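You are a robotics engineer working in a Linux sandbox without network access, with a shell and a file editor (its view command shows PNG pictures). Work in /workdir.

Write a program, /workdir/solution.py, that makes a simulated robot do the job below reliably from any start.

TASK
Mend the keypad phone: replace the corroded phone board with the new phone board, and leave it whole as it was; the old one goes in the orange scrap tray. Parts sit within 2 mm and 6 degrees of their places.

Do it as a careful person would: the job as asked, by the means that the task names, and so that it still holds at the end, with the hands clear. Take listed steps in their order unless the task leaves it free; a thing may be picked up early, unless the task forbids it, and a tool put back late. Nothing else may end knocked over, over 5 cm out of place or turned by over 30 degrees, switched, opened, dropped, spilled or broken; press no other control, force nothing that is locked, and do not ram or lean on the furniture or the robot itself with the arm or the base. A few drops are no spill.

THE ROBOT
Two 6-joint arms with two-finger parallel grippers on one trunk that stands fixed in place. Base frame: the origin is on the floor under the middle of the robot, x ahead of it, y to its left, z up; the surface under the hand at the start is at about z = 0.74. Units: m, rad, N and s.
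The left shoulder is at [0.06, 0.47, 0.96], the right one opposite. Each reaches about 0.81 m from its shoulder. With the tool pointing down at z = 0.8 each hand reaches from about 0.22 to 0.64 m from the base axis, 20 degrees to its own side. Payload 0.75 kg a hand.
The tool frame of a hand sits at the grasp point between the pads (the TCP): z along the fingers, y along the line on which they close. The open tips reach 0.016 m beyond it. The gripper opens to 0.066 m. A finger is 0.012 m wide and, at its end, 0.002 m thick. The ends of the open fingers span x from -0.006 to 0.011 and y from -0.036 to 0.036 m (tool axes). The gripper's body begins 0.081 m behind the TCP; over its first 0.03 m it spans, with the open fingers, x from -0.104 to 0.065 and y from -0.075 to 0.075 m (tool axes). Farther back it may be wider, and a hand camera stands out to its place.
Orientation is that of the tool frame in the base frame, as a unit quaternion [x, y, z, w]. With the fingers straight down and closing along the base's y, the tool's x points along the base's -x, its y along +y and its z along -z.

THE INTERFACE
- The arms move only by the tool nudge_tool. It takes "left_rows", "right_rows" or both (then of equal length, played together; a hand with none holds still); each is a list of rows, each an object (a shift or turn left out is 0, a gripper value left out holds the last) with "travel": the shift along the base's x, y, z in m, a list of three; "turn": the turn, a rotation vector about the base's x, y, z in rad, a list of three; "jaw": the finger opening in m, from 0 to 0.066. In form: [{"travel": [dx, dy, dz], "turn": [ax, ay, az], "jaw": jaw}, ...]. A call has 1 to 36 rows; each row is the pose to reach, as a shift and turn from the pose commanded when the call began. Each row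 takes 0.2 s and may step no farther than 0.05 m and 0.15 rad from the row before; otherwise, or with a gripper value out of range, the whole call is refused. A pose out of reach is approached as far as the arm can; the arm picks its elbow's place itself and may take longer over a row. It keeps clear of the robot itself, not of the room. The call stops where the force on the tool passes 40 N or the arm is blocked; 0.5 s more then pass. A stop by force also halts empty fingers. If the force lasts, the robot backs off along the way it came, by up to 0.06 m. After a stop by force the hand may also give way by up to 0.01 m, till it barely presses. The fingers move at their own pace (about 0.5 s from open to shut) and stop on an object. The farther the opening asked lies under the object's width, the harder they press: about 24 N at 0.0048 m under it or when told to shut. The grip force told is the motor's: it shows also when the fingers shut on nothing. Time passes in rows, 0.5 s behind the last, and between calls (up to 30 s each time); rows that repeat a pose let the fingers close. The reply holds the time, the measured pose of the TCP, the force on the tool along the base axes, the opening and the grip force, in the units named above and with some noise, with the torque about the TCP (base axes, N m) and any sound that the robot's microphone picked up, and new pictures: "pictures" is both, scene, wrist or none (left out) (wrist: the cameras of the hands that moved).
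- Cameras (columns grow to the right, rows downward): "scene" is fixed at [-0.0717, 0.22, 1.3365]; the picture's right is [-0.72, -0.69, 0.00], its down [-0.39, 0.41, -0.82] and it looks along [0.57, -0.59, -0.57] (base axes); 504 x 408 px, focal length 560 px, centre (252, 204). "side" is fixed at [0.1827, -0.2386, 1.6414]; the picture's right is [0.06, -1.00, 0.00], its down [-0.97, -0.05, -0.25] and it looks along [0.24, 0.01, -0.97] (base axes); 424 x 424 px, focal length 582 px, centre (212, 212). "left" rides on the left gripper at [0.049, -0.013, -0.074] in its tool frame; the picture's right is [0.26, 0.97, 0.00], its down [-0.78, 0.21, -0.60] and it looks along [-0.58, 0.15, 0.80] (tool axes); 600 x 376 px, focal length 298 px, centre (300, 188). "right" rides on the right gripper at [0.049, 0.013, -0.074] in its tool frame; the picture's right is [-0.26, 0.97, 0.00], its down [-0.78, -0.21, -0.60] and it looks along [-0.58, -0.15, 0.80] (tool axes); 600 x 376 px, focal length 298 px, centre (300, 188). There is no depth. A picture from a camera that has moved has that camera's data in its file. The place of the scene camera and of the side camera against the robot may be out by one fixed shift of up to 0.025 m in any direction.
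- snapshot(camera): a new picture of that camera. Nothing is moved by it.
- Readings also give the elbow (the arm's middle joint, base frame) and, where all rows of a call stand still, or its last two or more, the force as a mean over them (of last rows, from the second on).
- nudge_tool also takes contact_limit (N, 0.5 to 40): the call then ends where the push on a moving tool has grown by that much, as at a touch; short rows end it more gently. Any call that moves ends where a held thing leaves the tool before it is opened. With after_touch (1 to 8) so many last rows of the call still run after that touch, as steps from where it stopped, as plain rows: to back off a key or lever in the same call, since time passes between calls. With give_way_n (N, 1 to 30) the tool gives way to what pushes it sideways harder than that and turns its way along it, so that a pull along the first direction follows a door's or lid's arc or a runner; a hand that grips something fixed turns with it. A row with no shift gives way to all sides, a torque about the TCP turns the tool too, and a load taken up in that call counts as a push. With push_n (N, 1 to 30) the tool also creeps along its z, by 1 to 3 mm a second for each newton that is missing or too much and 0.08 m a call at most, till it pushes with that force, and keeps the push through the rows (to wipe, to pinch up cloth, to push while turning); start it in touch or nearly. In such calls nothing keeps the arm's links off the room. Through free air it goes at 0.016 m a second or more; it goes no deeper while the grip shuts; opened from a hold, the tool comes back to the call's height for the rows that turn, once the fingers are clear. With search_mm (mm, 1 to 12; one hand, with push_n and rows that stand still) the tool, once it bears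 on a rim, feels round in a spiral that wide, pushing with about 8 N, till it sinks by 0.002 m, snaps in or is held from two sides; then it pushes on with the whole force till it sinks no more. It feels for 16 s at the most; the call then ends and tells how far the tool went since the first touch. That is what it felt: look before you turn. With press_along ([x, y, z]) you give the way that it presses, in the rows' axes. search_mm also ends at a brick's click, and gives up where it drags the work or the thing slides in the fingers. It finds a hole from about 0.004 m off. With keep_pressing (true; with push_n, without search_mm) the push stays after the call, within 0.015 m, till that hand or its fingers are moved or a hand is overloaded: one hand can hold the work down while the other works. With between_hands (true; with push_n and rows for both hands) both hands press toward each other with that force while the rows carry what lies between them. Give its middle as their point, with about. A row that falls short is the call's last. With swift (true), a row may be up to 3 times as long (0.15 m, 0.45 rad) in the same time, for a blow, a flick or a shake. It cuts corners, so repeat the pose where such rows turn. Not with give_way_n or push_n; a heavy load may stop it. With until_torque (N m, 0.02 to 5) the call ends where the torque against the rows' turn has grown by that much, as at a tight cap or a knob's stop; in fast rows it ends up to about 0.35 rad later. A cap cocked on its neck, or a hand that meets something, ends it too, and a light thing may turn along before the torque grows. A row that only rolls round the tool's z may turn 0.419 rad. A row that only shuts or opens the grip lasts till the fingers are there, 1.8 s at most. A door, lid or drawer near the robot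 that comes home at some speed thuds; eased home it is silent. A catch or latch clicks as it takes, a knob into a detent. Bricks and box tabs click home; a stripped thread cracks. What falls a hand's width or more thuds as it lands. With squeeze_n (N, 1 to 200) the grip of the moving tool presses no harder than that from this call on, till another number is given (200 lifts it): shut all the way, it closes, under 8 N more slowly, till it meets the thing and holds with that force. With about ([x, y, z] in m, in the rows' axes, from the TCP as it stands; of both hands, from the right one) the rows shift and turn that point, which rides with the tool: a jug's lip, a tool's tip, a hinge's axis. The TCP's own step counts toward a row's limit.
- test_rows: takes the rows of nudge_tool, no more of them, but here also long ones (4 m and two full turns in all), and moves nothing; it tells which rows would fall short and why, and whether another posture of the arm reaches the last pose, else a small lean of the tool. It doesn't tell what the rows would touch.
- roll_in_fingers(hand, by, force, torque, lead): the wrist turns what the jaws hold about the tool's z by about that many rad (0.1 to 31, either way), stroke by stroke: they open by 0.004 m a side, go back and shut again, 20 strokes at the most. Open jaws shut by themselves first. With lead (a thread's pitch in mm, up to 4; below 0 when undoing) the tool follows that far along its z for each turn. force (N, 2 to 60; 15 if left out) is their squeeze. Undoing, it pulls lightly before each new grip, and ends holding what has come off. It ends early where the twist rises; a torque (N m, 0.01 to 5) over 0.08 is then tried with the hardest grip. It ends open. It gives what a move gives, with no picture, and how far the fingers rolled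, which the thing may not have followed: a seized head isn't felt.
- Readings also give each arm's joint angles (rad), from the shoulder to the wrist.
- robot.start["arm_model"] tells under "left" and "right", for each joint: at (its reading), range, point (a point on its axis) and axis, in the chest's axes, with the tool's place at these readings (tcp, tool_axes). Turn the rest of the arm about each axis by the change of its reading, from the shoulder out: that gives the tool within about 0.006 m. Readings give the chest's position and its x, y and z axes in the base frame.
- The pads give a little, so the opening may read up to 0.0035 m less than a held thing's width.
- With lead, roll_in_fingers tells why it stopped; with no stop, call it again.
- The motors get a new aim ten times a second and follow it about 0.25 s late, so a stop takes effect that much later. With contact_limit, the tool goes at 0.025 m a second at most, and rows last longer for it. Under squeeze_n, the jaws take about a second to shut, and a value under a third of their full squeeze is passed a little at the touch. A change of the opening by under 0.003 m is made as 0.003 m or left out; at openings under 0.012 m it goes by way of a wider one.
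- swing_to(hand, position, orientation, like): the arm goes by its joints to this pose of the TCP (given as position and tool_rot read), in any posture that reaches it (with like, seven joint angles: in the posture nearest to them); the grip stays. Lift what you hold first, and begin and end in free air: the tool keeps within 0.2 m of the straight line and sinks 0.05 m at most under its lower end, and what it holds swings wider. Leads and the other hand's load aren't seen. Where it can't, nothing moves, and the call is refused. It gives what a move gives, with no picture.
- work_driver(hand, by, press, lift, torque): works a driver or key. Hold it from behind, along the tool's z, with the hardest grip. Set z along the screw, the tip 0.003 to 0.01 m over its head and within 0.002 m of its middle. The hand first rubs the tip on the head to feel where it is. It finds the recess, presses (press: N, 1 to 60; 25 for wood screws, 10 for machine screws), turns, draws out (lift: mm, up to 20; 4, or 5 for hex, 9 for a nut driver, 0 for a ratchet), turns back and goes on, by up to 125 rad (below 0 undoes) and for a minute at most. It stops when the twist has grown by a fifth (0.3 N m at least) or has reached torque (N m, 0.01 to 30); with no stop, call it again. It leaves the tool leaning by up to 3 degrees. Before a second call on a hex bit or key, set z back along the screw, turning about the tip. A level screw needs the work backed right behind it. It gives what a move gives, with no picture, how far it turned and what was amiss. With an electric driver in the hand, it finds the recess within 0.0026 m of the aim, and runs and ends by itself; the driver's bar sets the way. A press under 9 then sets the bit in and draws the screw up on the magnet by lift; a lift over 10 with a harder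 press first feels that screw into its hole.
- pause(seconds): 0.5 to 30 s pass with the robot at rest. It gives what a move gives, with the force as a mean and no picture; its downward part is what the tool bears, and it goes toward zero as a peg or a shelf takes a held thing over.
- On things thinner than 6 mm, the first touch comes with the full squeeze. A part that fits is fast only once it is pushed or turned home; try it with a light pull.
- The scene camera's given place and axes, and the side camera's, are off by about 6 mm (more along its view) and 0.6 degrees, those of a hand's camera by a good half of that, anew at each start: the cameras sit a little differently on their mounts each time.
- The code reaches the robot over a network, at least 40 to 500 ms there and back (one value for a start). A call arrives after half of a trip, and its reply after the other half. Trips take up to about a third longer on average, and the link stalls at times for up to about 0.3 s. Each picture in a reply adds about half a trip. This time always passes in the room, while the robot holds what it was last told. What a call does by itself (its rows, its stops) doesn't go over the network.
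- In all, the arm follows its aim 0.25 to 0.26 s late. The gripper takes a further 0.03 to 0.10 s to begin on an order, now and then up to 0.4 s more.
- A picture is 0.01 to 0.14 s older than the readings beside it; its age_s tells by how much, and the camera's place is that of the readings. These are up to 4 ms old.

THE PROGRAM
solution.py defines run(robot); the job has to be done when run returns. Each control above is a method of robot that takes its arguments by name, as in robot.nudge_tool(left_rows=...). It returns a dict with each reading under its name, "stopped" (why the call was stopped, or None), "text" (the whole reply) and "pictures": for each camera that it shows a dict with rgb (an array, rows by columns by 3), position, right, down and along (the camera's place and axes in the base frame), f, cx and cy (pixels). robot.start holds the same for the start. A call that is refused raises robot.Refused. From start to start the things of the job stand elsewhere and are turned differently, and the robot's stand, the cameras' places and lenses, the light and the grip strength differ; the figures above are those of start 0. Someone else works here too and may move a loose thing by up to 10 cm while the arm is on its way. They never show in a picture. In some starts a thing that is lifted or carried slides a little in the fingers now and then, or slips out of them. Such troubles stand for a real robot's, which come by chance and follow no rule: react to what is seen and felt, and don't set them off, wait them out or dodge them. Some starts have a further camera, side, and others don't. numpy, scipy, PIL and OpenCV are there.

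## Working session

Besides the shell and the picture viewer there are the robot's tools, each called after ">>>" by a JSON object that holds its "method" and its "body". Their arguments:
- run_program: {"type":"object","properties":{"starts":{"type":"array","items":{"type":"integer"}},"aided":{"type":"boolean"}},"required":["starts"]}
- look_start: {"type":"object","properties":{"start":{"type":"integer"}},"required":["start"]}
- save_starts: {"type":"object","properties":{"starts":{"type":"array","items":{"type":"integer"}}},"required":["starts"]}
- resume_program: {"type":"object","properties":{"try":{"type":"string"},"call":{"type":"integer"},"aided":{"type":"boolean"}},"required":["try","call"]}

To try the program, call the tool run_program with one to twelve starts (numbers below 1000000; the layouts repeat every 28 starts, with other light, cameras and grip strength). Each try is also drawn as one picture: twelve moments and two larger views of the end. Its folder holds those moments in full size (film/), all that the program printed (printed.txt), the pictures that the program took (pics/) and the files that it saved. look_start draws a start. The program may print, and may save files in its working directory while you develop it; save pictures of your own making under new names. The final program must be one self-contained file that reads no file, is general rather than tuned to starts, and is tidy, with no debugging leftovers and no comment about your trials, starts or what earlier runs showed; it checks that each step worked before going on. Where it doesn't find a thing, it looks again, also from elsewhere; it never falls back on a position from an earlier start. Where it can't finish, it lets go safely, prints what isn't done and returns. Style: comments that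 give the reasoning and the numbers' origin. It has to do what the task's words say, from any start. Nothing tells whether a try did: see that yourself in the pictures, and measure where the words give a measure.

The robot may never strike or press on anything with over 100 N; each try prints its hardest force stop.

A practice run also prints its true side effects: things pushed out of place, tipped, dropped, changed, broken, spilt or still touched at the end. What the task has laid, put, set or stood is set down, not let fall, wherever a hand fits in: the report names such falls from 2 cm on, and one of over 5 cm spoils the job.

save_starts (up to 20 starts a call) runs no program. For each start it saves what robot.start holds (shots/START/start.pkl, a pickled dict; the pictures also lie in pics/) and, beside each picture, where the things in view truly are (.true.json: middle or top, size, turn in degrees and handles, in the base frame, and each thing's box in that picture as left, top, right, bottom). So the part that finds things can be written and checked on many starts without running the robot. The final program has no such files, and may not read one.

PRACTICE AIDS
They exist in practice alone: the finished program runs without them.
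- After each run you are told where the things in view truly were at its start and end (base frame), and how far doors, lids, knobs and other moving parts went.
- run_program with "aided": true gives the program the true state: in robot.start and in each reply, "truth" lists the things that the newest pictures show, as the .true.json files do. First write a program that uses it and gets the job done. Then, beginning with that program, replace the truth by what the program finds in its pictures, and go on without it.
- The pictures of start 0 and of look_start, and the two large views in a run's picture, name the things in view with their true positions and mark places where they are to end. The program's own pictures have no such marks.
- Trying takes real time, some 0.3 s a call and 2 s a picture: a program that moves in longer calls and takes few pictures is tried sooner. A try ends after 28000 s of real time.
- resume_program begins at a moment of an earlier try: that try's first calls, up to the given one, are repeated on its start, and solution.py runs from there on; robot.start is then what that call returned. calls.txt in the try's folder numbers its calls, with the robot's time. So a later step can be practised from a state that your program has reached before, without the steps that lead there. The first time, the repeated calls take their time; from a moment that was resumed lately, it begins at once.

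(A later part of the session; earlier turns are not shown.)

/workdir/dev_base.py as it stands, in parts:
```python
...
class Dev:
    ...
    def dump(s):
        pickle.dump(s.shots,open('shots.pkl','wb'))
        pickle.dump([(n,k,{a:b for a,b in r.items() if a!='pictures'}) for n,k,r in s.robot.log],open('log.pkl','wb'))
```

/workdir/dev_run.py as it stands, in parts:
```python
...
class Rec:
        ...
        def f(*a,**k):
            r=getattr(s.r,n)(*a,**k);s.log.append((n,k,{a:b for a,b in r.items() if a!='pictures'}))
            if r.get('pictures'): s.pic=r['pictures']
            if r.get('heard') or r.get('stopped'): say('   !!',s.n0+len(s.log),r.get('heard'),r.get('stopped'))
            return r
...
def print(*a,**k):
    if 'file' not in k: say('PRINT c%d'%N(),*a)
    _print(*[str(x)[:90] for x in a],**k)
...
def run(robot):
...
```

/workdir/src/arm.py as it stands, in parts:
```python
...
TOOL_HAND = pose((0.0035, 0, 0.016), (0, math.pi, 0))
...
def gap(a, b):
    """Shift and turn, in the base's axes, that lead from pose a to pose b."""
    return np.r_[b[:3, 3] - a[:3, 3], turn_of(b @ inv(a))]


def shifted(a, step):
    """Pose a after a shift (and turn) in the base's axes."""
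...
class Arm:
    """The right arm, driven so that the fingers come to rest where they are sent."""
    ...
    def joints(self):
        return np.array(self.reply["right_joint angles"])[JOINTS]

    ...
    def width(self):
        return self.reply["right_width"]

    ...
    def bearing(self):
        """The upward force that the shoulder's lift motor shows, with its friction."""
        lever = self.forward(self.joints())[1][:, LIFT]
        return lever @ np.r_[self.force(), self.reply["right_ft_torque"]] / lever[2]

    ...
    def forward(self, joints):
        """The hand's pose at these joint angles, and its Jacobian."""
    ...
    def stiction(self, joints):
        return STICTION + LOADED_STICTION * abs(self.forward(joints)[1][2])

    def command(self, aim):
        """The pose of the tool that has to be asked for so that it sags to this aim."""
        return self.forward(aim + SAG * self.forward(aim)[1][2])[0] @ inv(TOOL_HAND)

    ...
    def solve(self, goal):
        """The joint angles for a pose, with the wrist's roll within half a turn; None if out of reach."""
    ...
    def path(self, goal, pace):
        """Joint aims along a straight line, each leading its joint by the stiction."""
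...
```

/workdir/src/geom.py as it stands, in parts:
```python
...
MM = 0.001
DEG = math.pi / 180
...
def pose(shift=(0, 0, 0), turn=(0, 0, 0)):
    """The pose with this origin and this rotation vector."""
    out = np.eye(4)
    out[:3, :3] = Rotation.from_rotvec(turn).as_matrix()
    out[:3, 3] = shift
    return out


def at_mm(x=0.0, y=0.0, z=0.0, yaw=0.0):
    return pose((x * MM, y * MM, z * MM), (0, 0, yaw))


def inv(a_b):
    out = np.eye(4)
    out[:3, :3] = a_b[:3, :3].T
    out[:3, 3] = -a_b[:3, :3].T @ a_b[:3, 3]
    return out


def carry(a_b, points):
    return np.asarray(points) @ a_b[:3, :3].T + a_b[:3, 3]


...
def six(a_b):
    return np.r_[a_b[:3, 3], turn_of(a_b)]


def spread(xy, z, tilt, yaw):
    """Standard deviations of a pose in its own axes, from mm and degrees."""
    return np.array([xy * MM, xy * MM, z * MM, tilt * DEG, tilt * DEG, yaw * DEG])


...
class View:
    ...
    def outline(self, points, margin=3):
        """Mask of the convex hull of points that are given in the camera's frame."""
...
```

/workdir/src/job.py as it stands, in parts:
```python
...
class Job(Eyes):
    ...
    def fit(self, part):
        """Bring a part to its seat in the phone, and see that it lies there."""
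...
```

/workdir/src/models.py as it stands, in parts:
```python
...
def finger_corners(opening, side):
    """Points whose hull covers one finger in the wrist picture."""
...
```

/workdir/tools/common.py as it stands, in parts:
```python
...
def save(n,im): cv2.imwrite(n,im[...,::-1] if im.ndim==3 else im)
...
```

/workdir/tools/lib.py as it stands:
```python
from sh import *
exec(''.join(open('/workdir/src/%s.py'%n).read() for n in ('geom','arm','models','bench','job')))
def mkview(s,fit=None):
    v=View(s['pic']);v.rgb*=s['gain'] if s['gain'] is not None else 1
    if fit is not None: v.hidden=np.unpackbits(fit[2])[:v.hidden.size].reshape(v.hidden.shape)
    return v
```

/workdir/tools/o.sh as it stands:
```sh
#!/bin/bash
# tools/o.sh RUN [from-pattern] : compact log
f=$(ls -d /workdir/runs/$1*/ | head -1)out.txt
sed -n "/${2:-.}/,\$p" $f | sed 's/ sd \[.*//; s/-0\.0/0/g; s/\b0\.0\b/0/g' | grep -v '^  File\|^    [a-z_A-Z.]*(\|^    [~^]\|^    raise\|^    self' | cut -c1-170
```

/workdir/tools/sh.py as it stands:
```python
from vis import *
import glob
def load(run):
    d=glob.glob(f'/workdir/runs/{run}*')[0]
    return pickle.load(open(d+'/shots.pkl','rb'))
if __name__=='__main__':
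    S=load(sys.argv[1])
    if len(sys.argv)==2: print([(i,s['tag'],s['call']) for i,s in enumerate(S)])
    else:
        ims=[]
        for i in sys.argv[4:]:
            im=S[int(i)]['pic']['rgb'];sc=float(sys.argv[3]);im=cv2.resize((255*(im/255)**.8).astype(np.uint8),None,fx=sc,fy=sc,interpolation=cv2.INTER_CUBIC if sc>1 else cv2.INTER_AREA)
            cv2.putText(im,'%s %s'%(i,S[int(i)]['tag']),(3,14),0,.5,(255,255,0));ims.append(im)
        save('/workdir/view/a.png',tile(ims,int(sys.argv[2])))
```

```bash
cd /workdir && tools/o.sh 022_start3 'STEP 5' | sed -n '205,370p' | grep -v 'check_hold.*1.00\|^    sink.*b -\?[01]\.' | cut -c1-150
```

```text
  OFF c406 new board [1.1 0.9 3.8|0.5 0.3 -0.1] b 4.1
  SEATED False held 4.22 new board [1.1 0.9 3.8|0.5 0.3 -0.1]
    rub c407 [-1.4 -0.8 -4.7|-0.2 0 -0.1] b 2.7 [-1.8 -1.3  3.7]
    sink c408 1.5 [0.5 0 0|0 -0.2 -0.2] b 5.8 [-1.02 -1.2   6.57]
  #79 c409 check_hold<look<see_seat new board 241 0.95  d [-0.5 0.1 1.9|0.5 1.9 0.1] hand [-0.4 -0.1 -2.1|0.3 -1.4 -0.4]
  #79 c409 see_seat<went_in<insert phone 78 1.00  d [0.1 -0.2 -0.2|0 0 0] hand [-5.4 0.4 35.5|1.0 0.6 -0.7]
  OFF c409 new board [-0.2 0.2 1.0|0.8 2.0 -0.3] b 5.8
  SEATED False held 3.03 new board [-0.2 0.2 1.0|0.8 2.0 -0.3]
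    move c410 insert<fit [0 0 9.9|0 0 0] err [-0.8 0.4 -2.2|-0.2 0.1 0.1] b -2.1 w 42.2
  #80 c411 check_hold<look<see_seat new board 244 0.96  d [0.1 -0.1 0.2|0.1 -0.1 -0.2] hand [-0.5 0 -2.3|0.2 -1.3 -0.2]
  #80 c411 see_seat<line_up<insert phone 75 1.00  d [0 -0.2 -0.4|0 0 0] hand [-6.1 0.9 43.4|0.8 0.7 -0.6]
  OFF c411 new board [-0.9 0.6 8.9|0.7 2.0 -0.4] b -2.1
    settle 1 calls [-1.7 0.3 2.4|0.6 2.0 -0.4] -> [1.1 1.0 0.2|-0.1 -0.2 0.1] b -0.7
    settle 12 calls [1.1 1.0 0.2|-0.1 -0.2 0.1] -> [0.9 1.0 0.5|-0.4 -0.3 -0.1] b -0.5
  #81 c425 check_hold<look<see_seat new board 245 0.96  d [0 0 0.1|-0.1 0 0] hand [-0.6 0 -2.4|0.3 -1.3 -0.3]
  #81 c425 see_seat<line_up<insert phone 80 1.00  d [-0.1 0.1 0.1|0 0 0.1] hand [-3.5 1.2 40.9|-0.2 -1.6 -0.4]
  OFF c425 new board [1.5 1.3 7.1|-0.5 -0.3 -0.1] b -0.5
    settle 1 calls [0.9 1.0 0.6|-0.5 -0.3 0] -> [-0.2 1.1 -1.1|0.2 0.1 -0.1] b -0.7
    settle 9 calls [-0.2 1.1 -1.1|0.2 0.1 -0.1] -> [0 -0.1 0.4|-0.1 -0.1 0.1] b -0.8
  #82 c436 check_hold<look<see_seat new board 240 0.94  d [0 0 0|0 0 0] hand [-0.6 0 -2.4|0.2 -1.3 -0.2]
  #82 c436 see_seat<line_up<insert phone 80 1.00  d [-0.1 0 0|0 0 0.1] hand [-4.4 0.2 40.8|0.2 -1.3 -0.2]
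  OFF c436 new board [0.6 0.2 6.9|-0.1 0 0] b -0.8
    sink c442 5.9 [-0.3 0 -0.6|0 0 0] b 2.8 [-1.64 -0.95  3.62]
    sink c443 6.8 [0 0.1 -0.5|0.1 -0.1 0] b 4.5 [-1.73 -1.18  5.34]
  #83 c444 check_hold<look<see_seat new board 242 0.96  d [-0.1 0 0.2|0.3 0 0.2] hand [-0.5 0 -2.5|-0.1 -1.3 -0.4]
  #83 c444 see_seat<went_in<insert phone 101 1.00  d [-0.2 0.1 0.1|0 0 0] hand [-4.1 0.7 37.4|0.3 -1.5 -0.2]
  OFF c444 new board [0.8 0.8 3.7|0.4 -0.1 0.2] b 4.5
  SEATED False held 3.99 new board [0.8 0.8 3.7|0.4 -0.1 0.2]
    rub c445 [-0.4 -0.4 -2.0|-0.1 0.2 0] b 2.8 [-1.9 -0.7  3.5]
    sink c447 3.1 [0 0 -0.1|0 0 0] b 2.8 [0.26 0.09 2.83]
    sink c448 4.5 [0.2 0 -0.1|0 0 0] b 6.5 [-1.25 -0.4   7.09]
  #84 c449 check_hold<look<see_seat new board 242 0.96  d [0.1 0 0.3|0.2 -0.1 0] hand [-0.6 -0.1 -2.8|-0.3 -1.2 -0.4]
  #84 c449 see_seat<went_in<insert phone 99 0.99  d [-0.1 0.1 -0.2|0 0 0.1] hand [-4.5 0.3 35.6|0.2 -1.2 -0.2]
  OFF c449 new board [0.6 0.5 1.9|0.5 0 0.2] b 6.5
  SEATED True held 2.08 new board [0.6 0.5 1.9|0.5 0 0.2]
    rub c450 [-0.1 0 0.1|-0.1 0.3 -0.1] b 0.9 [-4.  -1.5  2.3]
    jaws c452 [0.9 0.2 0.3|0.1 -0.4 0.1] w 52.2 g 0.1 b 0.1
    move c453 let_go<insert<fit [0 0 12.7|0 0 0] err [0.2 0.3 3.7|0.2 0 -0.1] b -2.0 w 52.2
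    move c454 travel<visit<inspect [0 0 17.7|0 0 0] err [1.0 1.1 1.3|0 -0.1 -0.1] b -1.4 w 52.2
    move c455 travel<visit<inspect [42.4 -1.7 -1.3|-0.3 1.2 0.4] err [-0.2 0.4 0.7|0.3 -0.4 -0.2] b -0.6 w 52.2
  #85 c456 measure<spot<visit phone 522 0.88  d [0.8 -0.1 -1.4|0.7 -0.5 -0.3] hand [39.6 1.5 71.8|-0.3 0 0.1]
  #85 c456 measure<inspect<fit phone 253 0.96  d [-0.5 -0.4 1.6|-0.8 0.6 0.1] hand [39.4 0.8 70.6|0.5 -0.6 0]
  #85 c456 inspect<fit new board 317 0.96  d [0.1 0.3 -0.6|0.5 0 0] hand [43.8 0.9 34.9|-0.1 -0.6 0]
  SEATED True free -0.33 new board [0.1 0.3 -0.6|0.5 0 0]
CHECKPOINT 6 call 457
STEP 6 screen
    move c458 travel<visit<locate [-22.2 -105.6 -0.9|-0.5 0.4 0.4] err [2.3 -1.2 -0.1|0.2 -0.2 0] b 0.4 w 52.2
  #86 c459 measure<spot<visit screen 191 1.00  d [0.3 0.5 -0.2|0.3 0.2 -0.1] hand [1.6 -1.5 57.5|0 -0.5 0.1]
    move c460 pick<fit [-2.0 1.7 -47.3|0 0.5 -0.1] err [-0.9 0.9 0.1|0.1 -0.3 0.3] b 1.2 w 48.5
  #87 c461 measure<sight<pick screen 182 0.95  d [-0.1 -0.4 0|0 0 0.3] hand [-0.9 1.4 10.3|0.1 -0.3 0.1]
    settle 4 calls [-0.8 1.3 2.1|0.1 -0.3 0.1] -> [-0.4 -0.2 0.9|0.1 0 -0.2] b -1.5
    move c466 pick<fit [0.4 0.2 -7.6|-0.1 0 0.2] err [0.6 0 -0.5|0.3 -0.2 -0.2] b -0.2 w 48.5
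    settle 2 calls [0.6 0 1.0|0.3 -0.2 -0.2] -> [-0.2 0.2 0|0.3 0 -0.2] b -1.0
  #88 c470 measure<sight<pick screen 171 0.90  d [-0.1 -0.3 -0.2|-0.1 0 0.1] hand [0.2 0.7 0.3|0.4 -0.2 -0.3]
    jaws c471 [0 0.3 0.4|0.1 -0.1 0] w 37.4 g 12.9 b -0.3
    move c472 pick<fit [0 0 4.0|0 0 0] err [-0.7 -0.8 -2.0|-0.2 0.3 0] b -1.5 w 37.4
    move c473 pick<fit [0.7 0.8 6.0|0.2 -0.3 0] err [0.8 1.7 0.8|0.5 -0.1 -0.1] b -0.7 w 37.4
  #89 c474 check_hold<look<pick screen 120 0.76  d [-0.8 1.1 1.1|2.1 0.5 0.4] hand [1.1 -0.1 -0.4|-1.6 -0.8 -0.7]
  #89 c474 check_hold<look<pick screen 128 0.83  d [-0.5 1.1 1.9|4.5 -0.4 0] hand [0.7 -0.2 -1.2|-3.9 0.1 -0.3]
    move c475 travel<visit<insert [0 0 34.0|0 0 0] err [0.5 0.3 0.6|0.1 -0.5 -0.1] b -1.5 w 37.4
    move c476 travel<visit<insert [3.9 101.7 -2.1|-4.6 0.6 -0.4] err [-0.9 0 0.1|-0.6 0.7 0.1] b -0.5 w 37.4
  #90 c477 check_hold<look<visit screen 111 0.72  d [0 0 0.1|0.1 -0.1 -0.2] hand [0.7 -0.2 -1.3|-4.0 0.2 -0.1]
  #90 c477 check_hold<look<visit screen 111 0.72  d [0.1 0 0.1|0.5 -0.2 -0.2] hand [0.7 -0.2 -1.4|-4.4 0.3 0]
  #90 c477 measure<spot<visit phone 329 0.93  d [0.1 0.3 0.1|0.1 0.4 0.2] hand [21.2 -0.2 54.2|-4.0 0.4 -0.4]
    move c478 insert<fit [1.2 0.3 -9.5|0.2 -0.1 0.3] err [0.2 0.1 -1.1|0.2 0.2 0.1] b 0.2 w 37.4
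  #91 c479 check_hold<look<see_seat screen 139 0.90  d [0 0 -0.1|-0.1 0 0] hand [0.7 -0.2 -1.3|-4.3 0.3 0]
  #91 c479 measure<see_seat<line_up phone 219 0.90  d [-0.2 0 0|0 -0.1 0] hand [22.9 0.2 43.6|-3.7 0.6 0.1]
  OFF c479 screen [0.3 0.1 5.3|0.1 0.3 0.2] b 0.2
    settle 1 calls [-0.2 -0.2 1.8|0 0.3 0.2] -> [0.2 -0.4 -0.3|0 0 0.2] b 0.3
    settle 1 calls [0.2 -0.4 -0.3|0 0 0.2] -> [0 -0.2 -0.2|-0.1 -0.2 -0.4] b 0.2
  #92 c482 check_hold<look<see_seat screen 136 0.88  d [0 0 0|-0.1 0 0] hand [0.7 -0.2 -1.3|-4.2 0.3 0]
  #92 c482 measure<see_seat<line_up phone 223 0.94  d [0.3 0 0.1|0 0 0] hand [22.9 0.1 41.5|-3.8 0.2 -0.5]
  OFF c482 screen [0.3 0.1 3.2|-0.1 -0.2 -0.4] b 0.2
    sink c486 4.5 [0.2 -0.1 0|-0.2 0.1 0.2] b 3.3 [-4.44 -2.67  4.93]
    sink c487 6.0 [0.5 0.1 -0.1|-0.1 0.4 0.3] b 6.0 [-4.55 -3.29  7.86]
  #93 c488 check_hold<look<see_seat screen 133 0.87  d [0 0 -0.1|-0.2 0.1 0.1] hand [0.7 -0.2 -1.2|-4.0 0.2 -0.1]
  #93 c488 measure<see_seat<went_in phone 228 0.95  d [0.3 -0.4 0.2|-0.4 0 -0.2] hand [23.2 0.2 39.6|-3.7 0.9 0.7]
  OFF c488 screen [0.7 0.1 1.2|-0.2 0.7 0.8] b 6.0
  SEATED False held 1.57 screen [0.7 0.1 1.2|-0.2 0.7 0.8]
    rub c489 [0.1 0.1 -0.1|0.1 -0.1 0] b 7.4 [-6.2 -3.2  9.7]
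  #94 c490 check_hold<look<see_seat screen 135 0.88  d [0 0 0|-0.1 0 0] hand [0.7 -0.2 -1.2|-3.9 0.2 -0.1]
  #94 c490 measure<see_seat<went_in phone 231 0.96  d [0 -0.3 0|-0.4 0 0.1] hand [23.4 0.3 39.5|-3.2 0.8 0.6]
  OFF c490 screen [0.8 0.2 1.1|0.2 0.6 0.8] b 7.4
  SEATED False held 1.40 screen [0.8 0.2 1.1|0.2 0.6 0.8]
    move c491 insert<fit [0 0 4.7|0 0 0] err [0 -0.1 1.2|-0.1 0.2 -0.1] b -1.4 w 37.4
  #95 c492 check_hold<look<see_seat screen 138 0.89  d [0 0 0|0 0 0] hand [0.7 -0.2 -1.3|-4.0 0.2 -0.1]
  #95 c492 measure<see_seat<line_up phone 218 0.97  d [-0.5 0.1 -0.1|0.2 -0.1 0.1] hand [23.9 0.1 45.5|-3.5 1.1 0.4]
  OFF c492 screen [1.4 0.1 7.2|-0.1 0.9 0.5] b -1.4
    settle 3 calls [0.8 -0.2 3.7|-0.1 0.9 0.5] -> [0.9 -0.3 0.4|0 0 0.2] b 0
    settle 7 calls [0.9 -0.3 0.4|0 0 0.2] -> [0.3 0.2 0.9|0.1 0.2 -0.1] b -0.7
  #96 c503 check_hold<look<see_seat screen 137 0.90  d [-0.1 0 -0.2|-0.2 0.1 0] hand [0.8 -0.1 -1.1|-3.7 0.1 -0.1]
  #96 c503 measure<see_seat<line_up phone 224 0.95  d [0.2 0.2 -0.1|0.2 0 0] hand [23.2 0.5 42.8|-3.5 0.4 -0.2]
  OFF c503 screen [0.6 0.4 4.4|-0.3 0.2 0] b -0.7
    sink c507 3.9 [0.4 0.1 -1.6|0.1 -0.1 0] b 2.3 [0.92 0.13 2.01]
    sink c508 3.8 [0 0 -0.1|0 0 0] b 3.4 [-3.32 -2.1   4.56]
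    sink c509 5.2 [0.1 0 0|-0.1 0 0] b 4.0 [-2.76 -1.75  5.02]
  #97 c510 check_hold<look<see_seat screen 141 0.91  d [0 0 0.1|0.2 -0.1 -0.1] hand [0.7 -0.2 -1.2|-3.9 0.2 0]
  #97 c510 measure<see_seat<went_in phone 229 0.95  d [0.3 0.1 0|0.1 0 -0.1] hand [24.1 1.0 40.3|-3.5 0.1 -0.1]
  OFF c510 screen [1.5 0.9 1.9|-0.1 -0.2 0] b 4.0
  SEATED False held 1.98 screen [1.5 0.9 1.9|-0.1 -0.2 0]
    rub c511 [0 0 -0.3|0.1 -0.1 0] b 8.5 [-2.5 -2.   9.7]
  #98 c512 check_hold<look<see_seat screen 142 0.92  d [-0.1 0 0.2|0.1 0 0.1] hand [0.8 -0.2 -1.4|-4.0 0.2 -0.1]
  #98 c512 measure<see_seat<went_in phone 230 0.95  d [0 0.1 0.1|0.1 0 0.1] hand [24.1 0.9 39.9|-3.4 0 -0.2]
  OFF c512 screen [1.5 0.8 1.7|0.1 -0.3 0] b 8.5
  SEATED False held 1.79 screen [1.5 0.8 1.7|0.1 -0.3 0]
    move c513 insert<fit [0 0 4.0|0 0 0] err [-1.0 0.1 0.7|-0.2 0.2 -0.1] b -1.8 w 37.4
  #99 c514 check_hold<look<see_seat screen 142 0.92  d [-0.1 -0.1 -0.2|-0.3 0.2 0] hand [0.9 -0.1 -1.2|-3.8 0 -0.2]
  #99 c514 measure<see_seat<line_up phone 223 0.92  d [-0.4 0 0|0 0 -0.1] hand [23.6 1.1 44.5|-3.7 0.2 -0.3]
  OFF c514 screen [0.8 1.0 6.1|-0.5 0.1 0] b -1.8
    settle 1 calls [1.0 0.7 2.6|-0.5 0.1 0] -> [0.4 0.6 1.3|-0.1 -0.3 0.1] b 0.3
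    settle 12 calls [0.4 0.6 1.3|-0.1 -0.3 0.1] -> [-0.4 0.2 -0.7|-0.2 0.1 0] b -0.7
  #100 c528 check_hold<look<see_seat screen 141 0.92  d [0.1 0.1 0.2|0.1 -0.1 0] hand [0.8 -0.2 -1.3|-3.9 0.1 -0.2]
  #100 c528 measure<see_seat<line_up phone 219 0.90  d [0.2 0.2 0.3|0.1 0 0] hand [22.0 0.5 40.9|-3.6 0.2 -0.3]
  OFF c528 screen [-0.7 0.5 2.7|-0.2 0 -0.1] b -0.7
    sink c529 2.7 [0 -0.3 -1.2|-0.1 0 0] b 2.7 [-1.77 -1.07  3.49]
    sink c530 1.5 [0.1 0.1 -0.1|0.1 0 -0.1] b 2.9 [-2.25 -1.7   3.95]
    sink c531 2.9 [0.1 0 -0.1|0 0 0] b 4.3 [-2.8  -1.2   5.53]
  #101 c532 check_hold<look<see_seat screen 137 0.89  d [0 0 0|0.1 0.1 -0.1] hand [0.8 -0.2 -1.3|-4.0 0.1 -0.1]
  #101 c532 measure<see_seat<went_in phone 223 0.91  d [0 -0.1 -0.4|0 0 -0.1] hand [22.2 0.5 39.9|-3.6 0.2 -0.3]
  OFF c532 screen [-0.5 0.4 1.7|-0.1 0.1 -0.2] b 4.3
  SEATED False held 1.78 screen [-0.5 0.4 1.7|-0.1 0.1 -0.2]
    rub c533 [1.4 0.7 -0.3|0 -0.2 0.2] b 7.2 [-2.3 -0.5  7.9]
  #102 c534 check_hold<look<see_seat screen 142 0.92  d [0 0 0.1|0.1 0.2 -0.1] hand [0.8 -0.2 -1.5|-4.1 -0.1 0]
  #102 c534 measure<see_seat<went_in phone 227 0.95  d [0 -0.3 0.5|-0.5 0.1 0] hand [23.5 1.2 39.2|-3.1 -0.1 -0.1]
  OFF c534 screen [0.9 1.1 1.1|0.4 0 0] b 7.2
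  SEATED False held 1.25 screen [0.9 1.1 1.1|0.4 0 0]
    move c535 insert<fit [0 0 4.7|0 0 0] err [0.5 0.2 0.1|0.1 -0.3 0] b -0.5 w 37.4
  #103 c536 check_hold<look<see_seat screen 139 0.90  d [-0.1 -0.1 -0.2|-0.2 0.2 0.1] hand [0.9 -0.1 -1.3|-3.9 -0.4 -0.2]
  #103 c536 measure<see_seat<line_up phone 225 0.97  d [-0.1 0.2 -0.2|0.1 -0.1 0] hand [24.2 1.2 44.2|-3.2 -0.3 -0.1]
  OFF c536 screen [1.4 1.1 5.9|0.2 0 0.1] b -0.5
    settle 2 calls [0 0.8 2.4|0.2 0 0.1] -> [-1.0 -1.2 -1.3|-0.2 0.3 -0.1] b -1.2
    settle 3 calls [-1.0 -1.2 -1.3|-0.2 0.3 -0.1] -> [0.3 0.1 0|0.1 0.1 0.2] b -0.2
  #104 c542 check_hold<look<see_seat screen 138 0.90  d [0 0 0|-0.1 0 0] hand [0.9 -0.2 -1.3|-3.8 -0.3 -0.2]
  #104 c542 measure<see_seat<line_up phone 229 0.96  d [-0.1 -0.1 -0.2|0.1 0 0] hand [24.5 0.8 42.0|-3.4 -0.2 0]
  OFF c542 screen [1.8 0.7 3.6|-0.1 0.1 0.3] b -0.2
    sink c547 4.5 [0 -0.2 -0.4|0.1 -0.1 0] b 2.8 [0.8  0.37 2.61]
    sink c548 5.6 [0.1 0.1 -0.1|0 0 0.1] b 8.0 [ 0.22 -0.13  7.94]
  #105 c549 check_hold<look<see_seat screen 141 0.92  d [0 0 -0.1|-0.1 0.1 0] hand [0.9 -0.1 -1.2|-3.7 -0.4 -0.2]
  #105 c549 measure<see_seat<went_in phone 228 0.92  d [0.3 -0.3 0.3|-0.1 0 0.1] hand [22.3 -0.3 39.7|-3.4 0.1 0.1]
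  OFF c549 screen [-0.5 -0.4 1.3|-0.2 0.5 0.3] b 8.0
  SEATED False held 1.55 screen [-0.5 -0.4 1.3|-0.2 0.5 0.3]
    rub c550 [0.4 0.2 -0.1|0.1 -0.2 0.1] b 6.8 [-1.7  0.   7.1]
  #106 c551 check_hold<look<see_seat screen 136 0.88  d [0 0 0|0 0 0] hand [0.9 -0.2 -1.3|-3.7 -0.4 -0.2]
  #106 c551 measure<see_seat<went_in phone 229 0.95  d [-0.1 -0.3 0.5|-0.4 0.1 -0.3] hand [22.7 0 39.2|-2.9 -0.2 0.5]
  OFF c551 screen [-0.1 -0.1 0.8|0.3 0.2 0.7] b 6.8
  SEATED True held 0.99 screen [-0.1 -0.1 0.8|0.3 0.2 0.7]
    jaws c553 [-0.1 -0.1 -1.2|0.1 -0.1 0] w 47.4 g 0.1 b 0.1
    move c554 let_go<insert<fit [0 0 12.2|0 0 0] err [-0.6 -0.1 2.3|0.1 -0.1 -0.1] b -1.5 w 47.4
    move c555 travel<visit<inspect [0 0 16.3|0 0 0] err [0.2 0 2.1|-0.1 0.1 0] b -1.6 w 47.4
    move c556 travel<visit<inspect [18.3 0 -2.1|3.6 -0.1 -0.5] err [3.2 -1.0 1.7|0.3 -0.6 -0.3] b -0.6 w 47.4
```

```bash
cd /workdir && cat tools/ov.py && python3 tools/ov.py 022_start3 2 1.5 88 89 90 93
```

```text
"python3 tools/ov.py RUN cols scale idx... : pictures with the fitted models"
from lib import *
S=load(sys.argv[1]);sc=float(sys.argv[3]);ims=[]
for i in sys.argv[4:]:
    s=S[int(i)];v=mkview(s);v.rgb=v.rgb.clip(0,255)
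    items=[]
    im=cv2.resize((255*(v.rgb/255)**.8).astype(np.uint8),None,fx=sc,fy=sc,interpolation=cv2.INTER_CUBIC if sc>1 else cv2.INTER_AREA)
    for f in s['fits']:
        v=mkview(s,f);idx,pl,n,fo,c=v.find_edges(f[0].astype(float),f[1],2)
        if len(idx)==0: continue
        px=v.project(carry(f[1],pl));m=fo-np.sum(n*px,1)
        for p,mm,cc in zip(px,m,c): cv2.circle(im,(int(p[0]*sc),int(p[1]*sc)),1,(0,255,0) if abs(mm)<1 and cc>2.7 else (255,0,255),-1)
    cv2.putText(im,'%s %s'%(i,s['tag']),(3,14),0,.5,(255,255,0));ims.append(im)
save('/workdir/view/a.png',tile(ims,int(sys.argv[2])))
```

View /workdir/view/a.png

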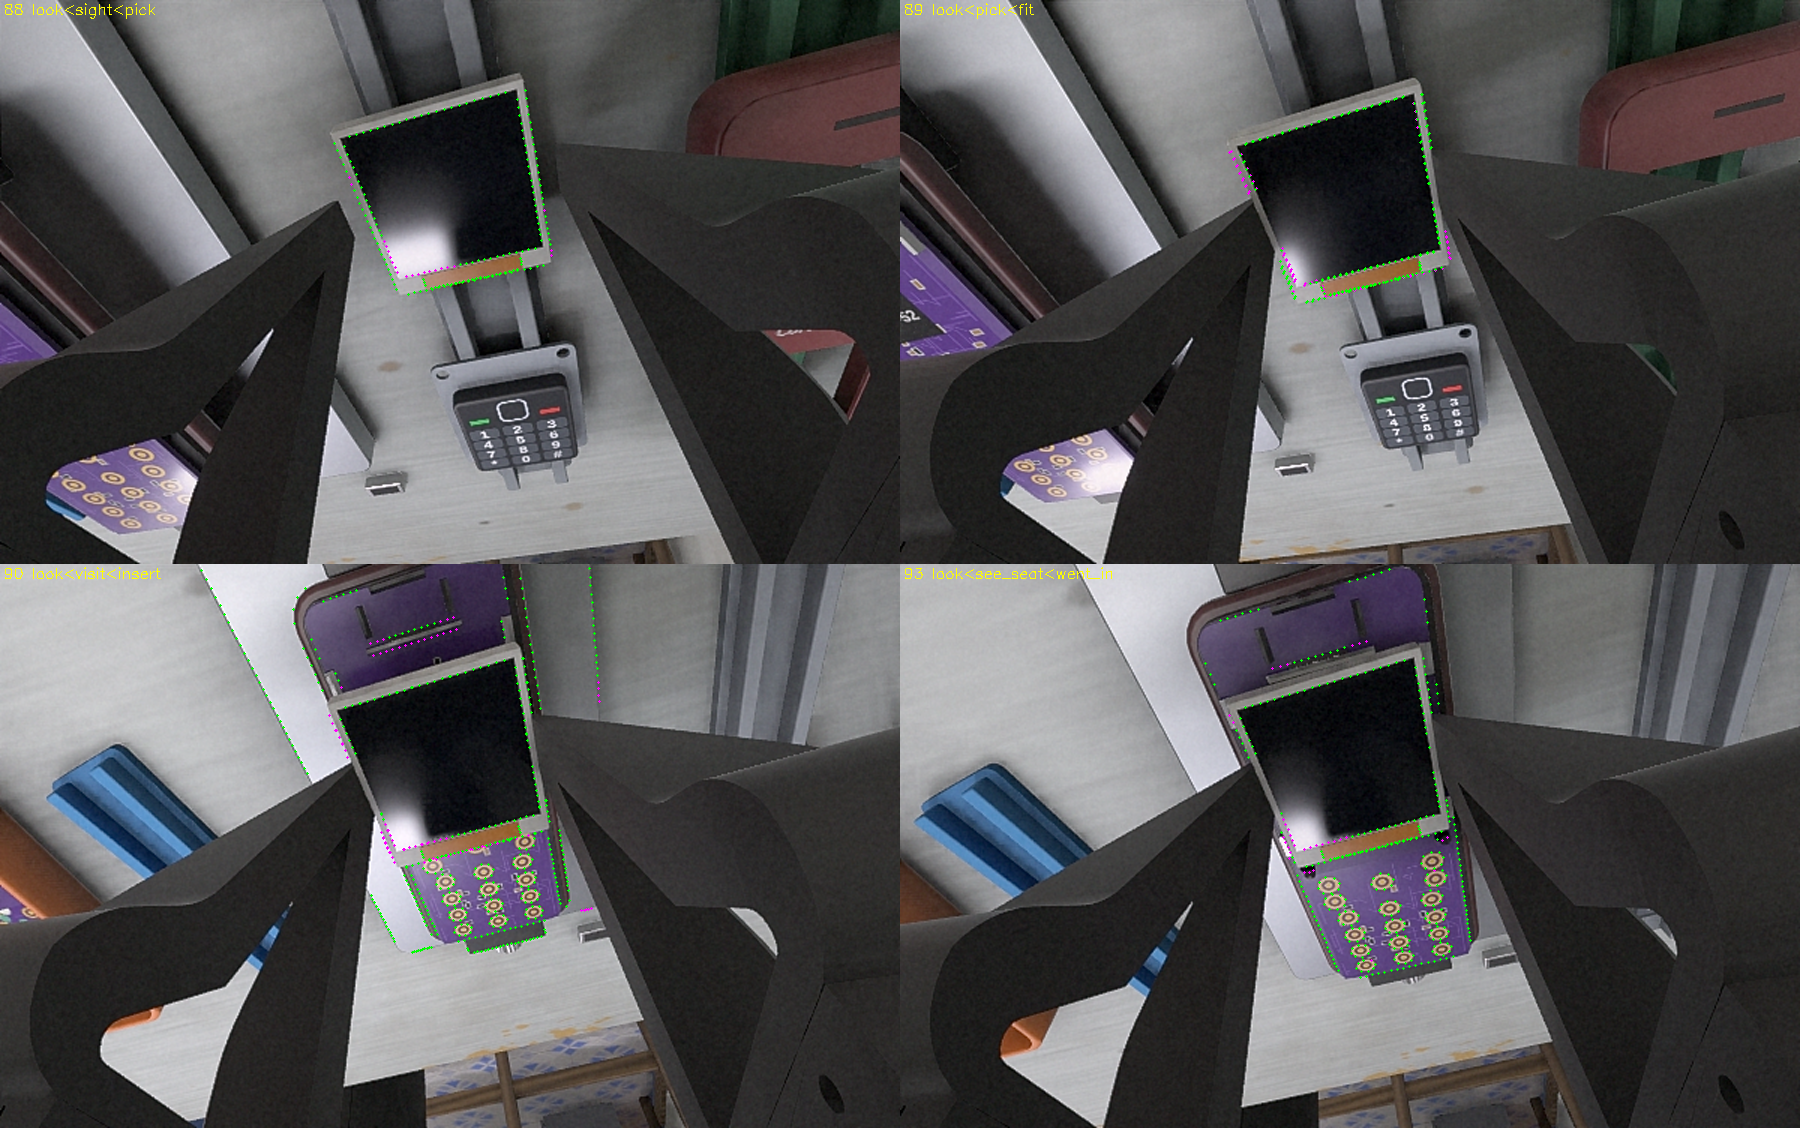

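```bash
cd /workdir && cat tools/lib.py && cat > tools/t1.py <<'E'
from lib import *
S=load('022_start3')
for i in (89,90,92):
    s=S[i];f=s['fits'][0];v=mkview(s);edges=f[0].astype(float)
    for side in (1,-1):
        v.hidden|=v.outline(carry(inv(s['hand_cam']),finger_corners(s['w'],side)))
    for roll in (-2,0,1,2,3,4,5,6,8):
        g=inv(s['hand_cam'])@at_mm(0.7,0,0.8,yaw=math.pi)@pose(turn=(roll*DEG,0,0))
        d=spread(2,2,2,2);d[3]=1e-5
        r=v.fit(edges,g,d);print(i,roll,r.hits,'%.2f'%r.share,np.round(six(at_mm(yaw=math.pi)@s['hand_cam']@r.pose)/[MM,MM,MM,DEG,DEG,DEG],1))
s=S[89];v=mkview(s)
im=np.hstack([cv2.resize((255*(mkview(S[k]).rgb.clip(0,255)/255)**.7).astype(np.uint8)[30:220,195:400],None,fx=4,fy=4,interpolation=cv2.INTER_CUBIC) for k in (88,89)])
save('/workdir/view/a.png',im)
E
python3 tools/t1.py
```

```text
from sh import *
exec(''.join(open('/workdir/src/%s.py'%n).read() for n in ('geom','arm','models','bench','job')))
def mkview(s,fit=None):
    v=View(s['pic']);v.rgb*=s['gain'] if s['gain'] is not None else 1
    if fit is not None: v.hidden=np.unpackbits(fit[2])[:v.hidden.size].reshape(v.hidden.shape)
    return v
89 -2 92 0.59 [-0.5 -0.1  1.8 -2.  -0.3  0.9]
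89 0 113 0.72 [-0.7 -0.   1.5 -0.  -0.2  0.9]
89 1 118 0.76 [-0.7  0.   1.3  1.  -0.2  0.8]
89 2 120 0.77 [-0.7  0.1  1.2  2.  -0.1  0.7]
89 3 129 0.83 [-0.8  0.1  1.2  3.  -0.1  0.5]
89 4 128 0.83 [-0.7  0.1  1.3  4.  -0.1  0.2]
89 5 125 0.81 [-0.7  0.1  1.3  5.  -0.2  0. ]
89 6 124 0.81 [-0.7  0.2  1.3  6.  -0.2 -0.2]
89 8 125 0.79 [-1.5  0.1 -0.3  8.   2.1 -0.8]
90 -2 83 0.53 [-0.4 -0.2  1.6 -2.  -1.3  0.9]
90 0 92 0.59 [-0.6 -0.1  1.3 -0.  -0.8  0.8]
90 1 105 0.67 [-0.6 -0.   1.3  1.  -0.6  0.7]
90 2 105 0.68 [-0.7  0.   1.3  2.  -0.4  0.6]
90 3 110 0.71 [-0.7  0.1  1.3  3.  -0.3  0.3]
90 4 110 0.71 [-0.7  0.1  1.3  4.  -0.3  0.1]
90 5 111 0.72 [-0.7  0.1  1.4  5.  -0.2 -0.1]
90 6 108 0.70 [-0.7  0.2  1.4  6.  -0.  -0.2]
90 8 106 0.68 [-0.8  0.2  1.4  8.   0.4 -0.4]
92 -2 96 0.61 [-0.6 -0.1  1.5 -2.  -0.5  0.9]
92 0 115 0.74 [-0.6 -0.   1.3 -0.  -0.4  0.9]
92 1 124 0.79 [-0.7  0.   1.3  1.  -0.3  0.7]
92 2 131 0.84 [-0.7  0.   1.2  2.  -0.2  0.6]
92 3 138 0.88 [-0.7  0.1  1.2  3.  -0.2  0.4]
92 4 136 0.88 [-0.7  0.1  1.3  4.  -0.2  0.1]
92 5 136 0.88 [-0.7  0.1  1.3  5.  -0.2 -0.1]
92 6 136 0.88 [-0.8  0.2  1.1  6.   0.1 -0.4]
92 8 126 0.80 [-0.9  0.2  1.   8.   0.6 -0.7]
```

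View /workdir/view/a.png

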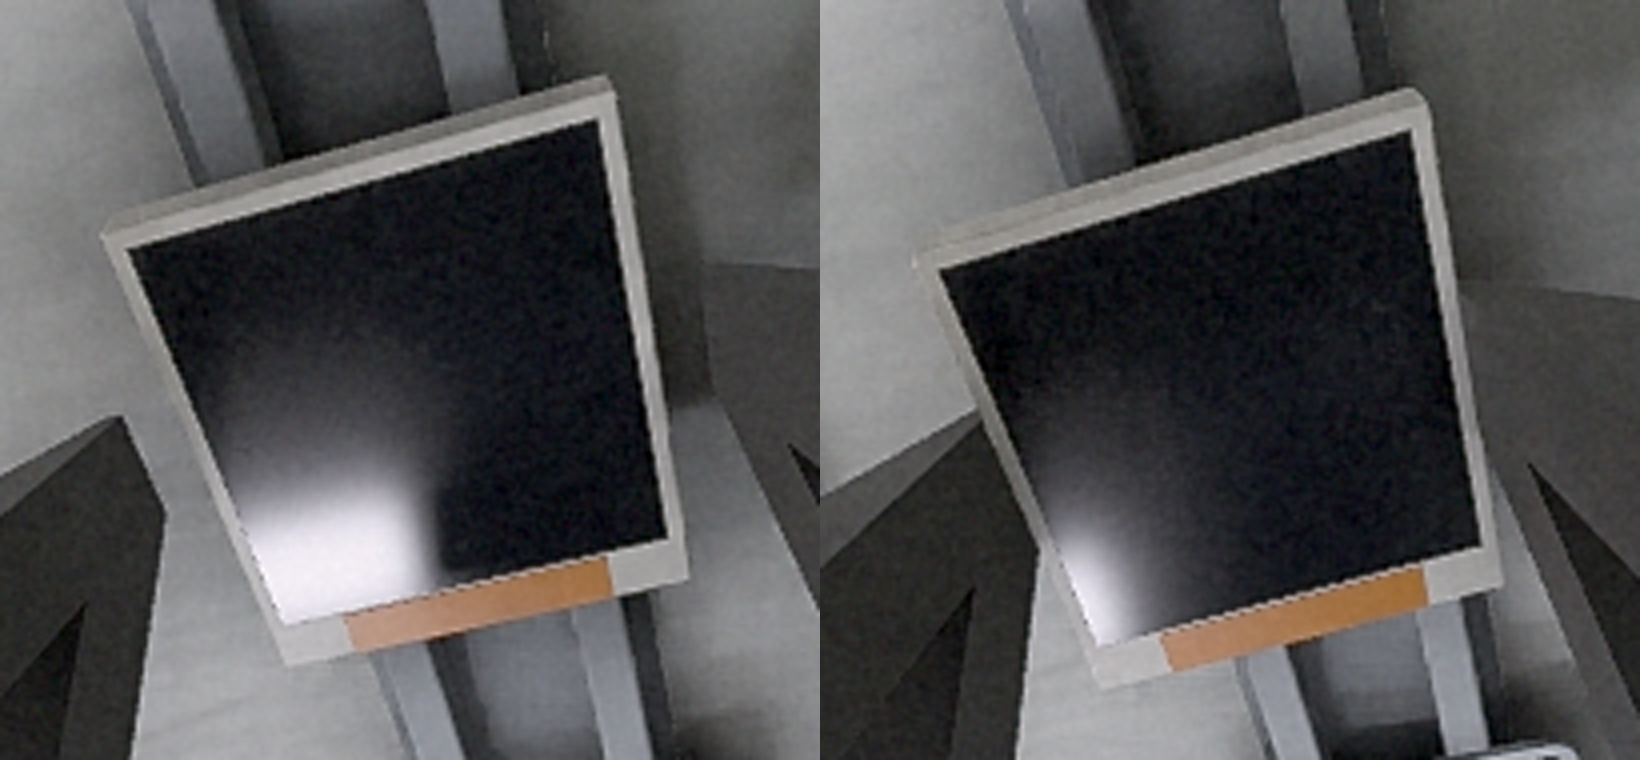

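```bash
cd /workdir && grep -h -B1 'snap' runs/022_start*/out.txt | grep press; grep -h 'OFF.*cover' runs/022_start*/out.txt; cat > tools/kf.py <<'E'
from lib import *
import pickle,glob
from scipy.special import ndtr
class R: pass
def calls(run):
    k=int(run.split('start')[1]);r=R();r.start=pickle.load(open('/workdir/shots/%d/start.pkl'%(k%28),'rb'))
    arm=Arm(r);log=pickle.load(open('/workdir/runs/%s/log.pkl'%run,'rb'));out=[]
    qc=arm.joints();cmd=arm.command(qc)
    for n,kw,rep in log:
        before=arm.joints();arm.reply=rep if 'right_joint angles' in rep else arm.reply
        if n!='nudge_tool' or 'right_rows' not in kw: continue
        now=arm.joints();path=[];q=qc
        for row in kw['right_rows']:
            goal=shifted(cmd,np.r_[row['travel'],row['turn']])
            for _ in range(3):
                q=q+np.linalg.solve(arm.forward(q)[1],gap(arm.command(q)@TOOL_HAND,goal@TOOL_HAND))
            path.append(q)
        out.append(dict(q0=qc,path=np.array(path),before=before,now=now,band=arm.stiction(now),b=arm.bearing(),stop=bool(rep['stopped']),jaw='jaw' in kw['right_rows'][0],w=arm.width(),lever=arm.forward(now)[1][2]))
        qc,cmd=q,goal
        if rep['stopped']: qc=now;cmd=arm.command(qc)
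    return out
if __name__=='__main__':
    D={os.path.basename(r):calls(os.path.basename(r)) for r in sorted(glob.glob('/workdir/runs/022_start*'))}
    pickle.dump(D,open('/tmp/calls.pkl','wb'))
    np.set_printoptions(precision=1,suppress=True,linewidth=200)
    for r,C in D.items():
        print(r,len(C))
        for j in range(6):
            up=[(c['path'][-1][j]-c['now'][j])*1e3 for c in C if c['now'][j]-c['before'][j]>.002 and abs(c['b'])<2.2]
            dn=[(c['path'][-1][j]-c['now'][j])*1e3 for c in C if c['now'][j]-c['before'][j]<-.002 and abs(c['b'])<2.2]
            print(' J',j,'up %.1f+-%.1f dn %.1f+-%.1f band %.1f model %.1f'%(np.mean(up),np.std(up),np.mean(dn),np.std(dn),(np.mean(up)-np.mean(dn))/2,1e3*np.mean([c['band'][j] for c in C])))
E
cd tools && sed -i 's/^import pickle,glob/import pickle,glob,os/' kf.py && python3 kf.py
```

```text
    press c571 [0.1 0.0 0.0|0.0 0.0 0.0] b 14.2
    press c374 [0.1 0.1 -0.1|0.0 0.0 0.0] b 13.0
    press c735 [0.0 0.0 -0.1|0.0 0.0 0.0] b 15.0
    press c447 [0.1 -0.1 -0.1|-0.0 -0.1 0.0] b 13.9
  OFF c442 front cover [0.8 -0.9 6.4|0.1 -0.1 0.4] b 0.6
  OFF c455 front cover [0.7 0.2 5.7|0.4 0.1 -0.1] b -0.3
  OFF c465 front cover [2.3 0.8 0.7|0.7 0.4 0.1] b 4.9
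  OFF c488 front cover [-1.0 0.5 7.9|-0.2 -0.0 0.4] b 0.4
  OFF c495 front cover [0.9 0.7 4.9|0.1 -0.2 0.2] b 1.1
  OFF c500 front cover [-0.8 0.5 0.6|-0.1 0.1 0.3] b 5.7
  OFF c549 front cover [2.6 -0.9 9.4|0.2 -0.5 -0.1] b -0.5
  OFF c558 front cover [0.6 0.3 5.1|-0.3 -0.4 -0.2] b 0.7
  OFF c565 front cover [-0.7 -0.2 0.7|-0.4 -0.1 -0.2] b 4.7
  OFF c364 front cover [0.4 -0.0 7.0|0.2 -0.5 0.0] b 1.0
  OFF c366 front cover [0.6 0.0 5.2|0.1 -0.3 0.1] b -1.0
  OFF c370 front cover [0.2 0.1 0.5|0.4 0.4 0.2] b 5.3
  OFF c707 front cover [0.3 -1.6 9.7|-0.1 0.1 -0.2] b 0.9
  OFF c716 front cover [1.0 0.4 4.4|0.6 0.1 0.1] b -0.6
  OFF c718 front cover [0.0 0.2 4.8|-0.0 0.0 0.2] b -1.0
  OFF c722 front cover [0.8 0.3 5.3|-0.0 -0.2 -0.1] b 0.3
  OFF c728 front cover [-0.2 -0.3 0.7|0.3 -0.3 -0.4] b 5.7
  OFF c426 front cover [1.1 2.5 9.3|0.5 -0.1 -0.1] b -0.6
  OFF c434 front cover [0.6 0.7 5.1|0.1 0.0 0.0] b -0.7
  OFF c442 front cover [-0.3 0.2 0.5|0.1 0.2 -0.1] b 3.7
022_start1 479
 J 0 up 1.2+-2.7 dn -1.4+-2.6 band 1.3 model 2.6
 J 1 up 13.2+-7.9 dn -12.6+-8.6 band 12.9 model 13.2
 J 2 up -4.9+-12.7 dn -15.2+-10.3 band 5.2 model 6.9
 J 3 up 1.2+-3.7 dn 0.3+-3.7 band 0.5 model 3.5
 J 4 up 12.8+-10.4 dn 8.9+-12.5 band 2.0 model 4.1
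 J 5 up 0.5+-4.6 dn 0.5+-4.4 band 0.0 model 3.6
022_start2 299
 J 0 up 1.8+-3.1 dn -0.0+-2.8 band 0.9 model 2.6
 J 1 up 9.9+-7.6 dn -14.9+-6.8 band 12.4 model 12.0
 J 2 up -2.3+-11.9 dn -11.9+-10.8 band 4.8 model 6.4
 J 3 up 1.7+-3.8 dn -0.3+-3.3 band 1.0 model 3.5
 J 4 up 14.8+-13.9 dn 11.4+-14.5 band 1.7 model 4.1
 J 5 up 0.2+-4.8 dn -2.1+-5.2 band 1.2 model 3.6
022_start3 597
 J 0 up -0.2+-2.8 dn -2.1+-2.4 band 0.9 model 2.6
 J 1 up 12.1+-7.2 dn -12.1+-7.1 band 12.1 model 13.5
 J 2 up -2.0+-9.4 dn -10.2+-10.4 band 4.1 model 7.1
 J 3 up 4.4+-4.6 dn 2.0+-4.8 band 1.2 model 3.7
 J 4 up 10.8+-11.0 dn 9.6+-10.4 band 0.6 model 4.2
 J 5 up -4.2+-5.3 dn -5.7+-4.9 band 0.8 model 3.6
022_start4 372
 J 0 up 1.2+-2.4 dn -0.9+-2.6 band 1.1 model 2.6
 J 1 up 7.4+-7.6 dn -16.0+-7.5 band 11.7 model 12.1
 J 2 up 2.2+-12.4 dn -10.0+-11.5 band 6.1 model 6.3
 J 3 up 2.5+-4.4 dn -1.1+-3.9 band 1.8 model 3.5
 J 4 up 11.2+-13.8 dn 7.8+-14.7 band 1.7 model 4.2
 J 5 up 1.0+-4.4 dn -1.8+-4.7 band 1.4 model 3.6
```

```bash
cd /workdir/tools && cat > kf2.py <<'E'
from lib import *
import pickle
from scipy.special import ndtr
from scipy.optimize import minimize
D=pickle.load(open('/tmp/calls.pkl','rb'))
np.set_printoptions(precision=2,suppress=True,linewidth=200)
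STEP=1.53e-3
def heur():
    E=[[] for _ in range(6)]
    for C in D.values():
        b=np.zeros(6)
        for c in C:
            a=c['path'][-1]+b;now=c['now'];went=now-c['before'];band=c['band']
            free=-2.5<c['b']<1.8 and not c['jaw']
            if c['stop']: b=np.zeros(6);continue
            short=abs(went).max()<.05
            for j in range(6):
                if free and short and abs(went[j])>.0025: E[j].append(a[j]-now[j]-np.sign(went[j])*band[j])
            if not free or len(c['path'])==3 and np.ptp(c['path'],axis=0).max()<1e-6: continue
            slack=a-now;told=np.where(abs(went)>.0025,np.sign(went)*band,slack.clip(-.6*band,.6*band))
            b+=(.55 if short else .9)*(told-slack)
    print('heur',np.array([np.sqrt(np.mean(np.square(e))) for e in E])*1e3,[len(e) for e in E])
def kf(j,sig,fb,qa,ql,qb,rep=False,thr=.5):
    nll=0;E=[]
    for C in D.values():
        x=np.array([0,fb]);P=np.diag([1e-4,qb**2])
        for c in C:
            now=c['now'][j];went=now-c['before'][j];band=c['band'][j]
            if c['stop']: x[0]=0;P[0,0]=1e-4;P[0,1]=P[1,0]=0;continue
            dq=np.linalg.norm(c['path'][-1]-c['q0'])
            P[0,0]+=qa**2+min(ql*dq,.02)**2
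            free=-2.5<c['b']<1.8 and not c['jaw']
            if not free or dq<1e-6: continue
            a=c['path'][-1][j]+x[0]
            moved=abs(went)>thr*STEP
            s=np.sign(went) if moved else np.sign(a-now)
            h=np.array([s,-band]);m=s*(a-now)-band*x[1];V=h@P@h+sig**2;sd=math.sqrt(V)
            if moved:
                # likelihood: the joint ends where the aim leaves it
                nll+=.5*min(m*m/V,12)+math.log(sd*2.5066/STEP)
                if abs(went)>.0025 and abs(c['now']-c['before']).max()<.05: E.append(m)
                K=P@h/V;x=x-K*m;P=P-np.outer(K,h@P)
            else:
                m-=thr*STEP
                z=-m/sd;p=max(ndtr(z)-ndtr(z-(2*band*x[1]+STEP)/sd),1e-3);nll-=math.log(p)
                lam=math.exp(-z*z/2)/2.5066/max(ndtr(z),1e-12);lam=min(lam,abs(z)+1)
                K=P@h;x=x-K*lam/sd;P=P-np.outer(K,K)*min(lam*(lam+z),1)/V
        if rep: print('   band',x[1]*np.mean([c['band'][j] for c in C])*1e3,end='')
    return (nll,np.sqrt(np.mean(np.square(E)))*1e3) if rep else nll
heur()
for j in range(6):
    f=lambda p:kf(j,abs(p[0])*1e-3,p[1],abs(p[2])*1e-3,abs(p[3])*1e-2,abs(p[4]))
    r=minimize(f,[2,.9,.2,2,.1],method='Nelder-Mead',options=dict(maxfev=120,xatol=.02,fatol=.3))
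    p=r.x;print(j,p,kf(j,abs(p[0])*1e-3,p[1],abs(p[2])*1e-3,abs(p[3])*1e-2,abs(p[4]),True))
E
python3 kf2.py 2>&1 | sed 's/\([0-9]\.[0-9][0-9]\)[0-9]*/\1/g'
```

```text
heur [3.29 3.52 7.21 5.27 6.41 6.37] [80, 423, 270, 305, 689, 400]
   band 2.55   band 2.67   band 2.48   band 2.54 [2.07 1.25 0.22 0.07 0.12] (np.float64(1122.20), np.float64(2.29))
   band 13.42   band 12.72   band 13.30   band 12.76 [3.98 1.3  0.15 0.4  0.09] (np.float64(2175.81), np.float64(3.05))
   band 6.20   band 5.65   band 5.96   band 6.50 [4.66 1.1  0.14 0.51 0.12] (np.float64(2358.05), np.float64(5.58))
   band 2.77   band 2.87   band 2.86   band 2.99 [3.1  1.06 0.19 0.38 0.1 ] (np.float64(2093.11), np.float64(4.13))
   band 2.19   band 2.60   band 1.97   band 2.39 [4.16 0.67 0.27 0.46 0.08] (np.float64(3186.14), np.float64(4.53))
   band 2.88   band 3.11   band 2.93   band 3.17 [3.89 0.98 0.32 0.39 0.07] (np.float64(2546.65), np.float64(4.99))
```

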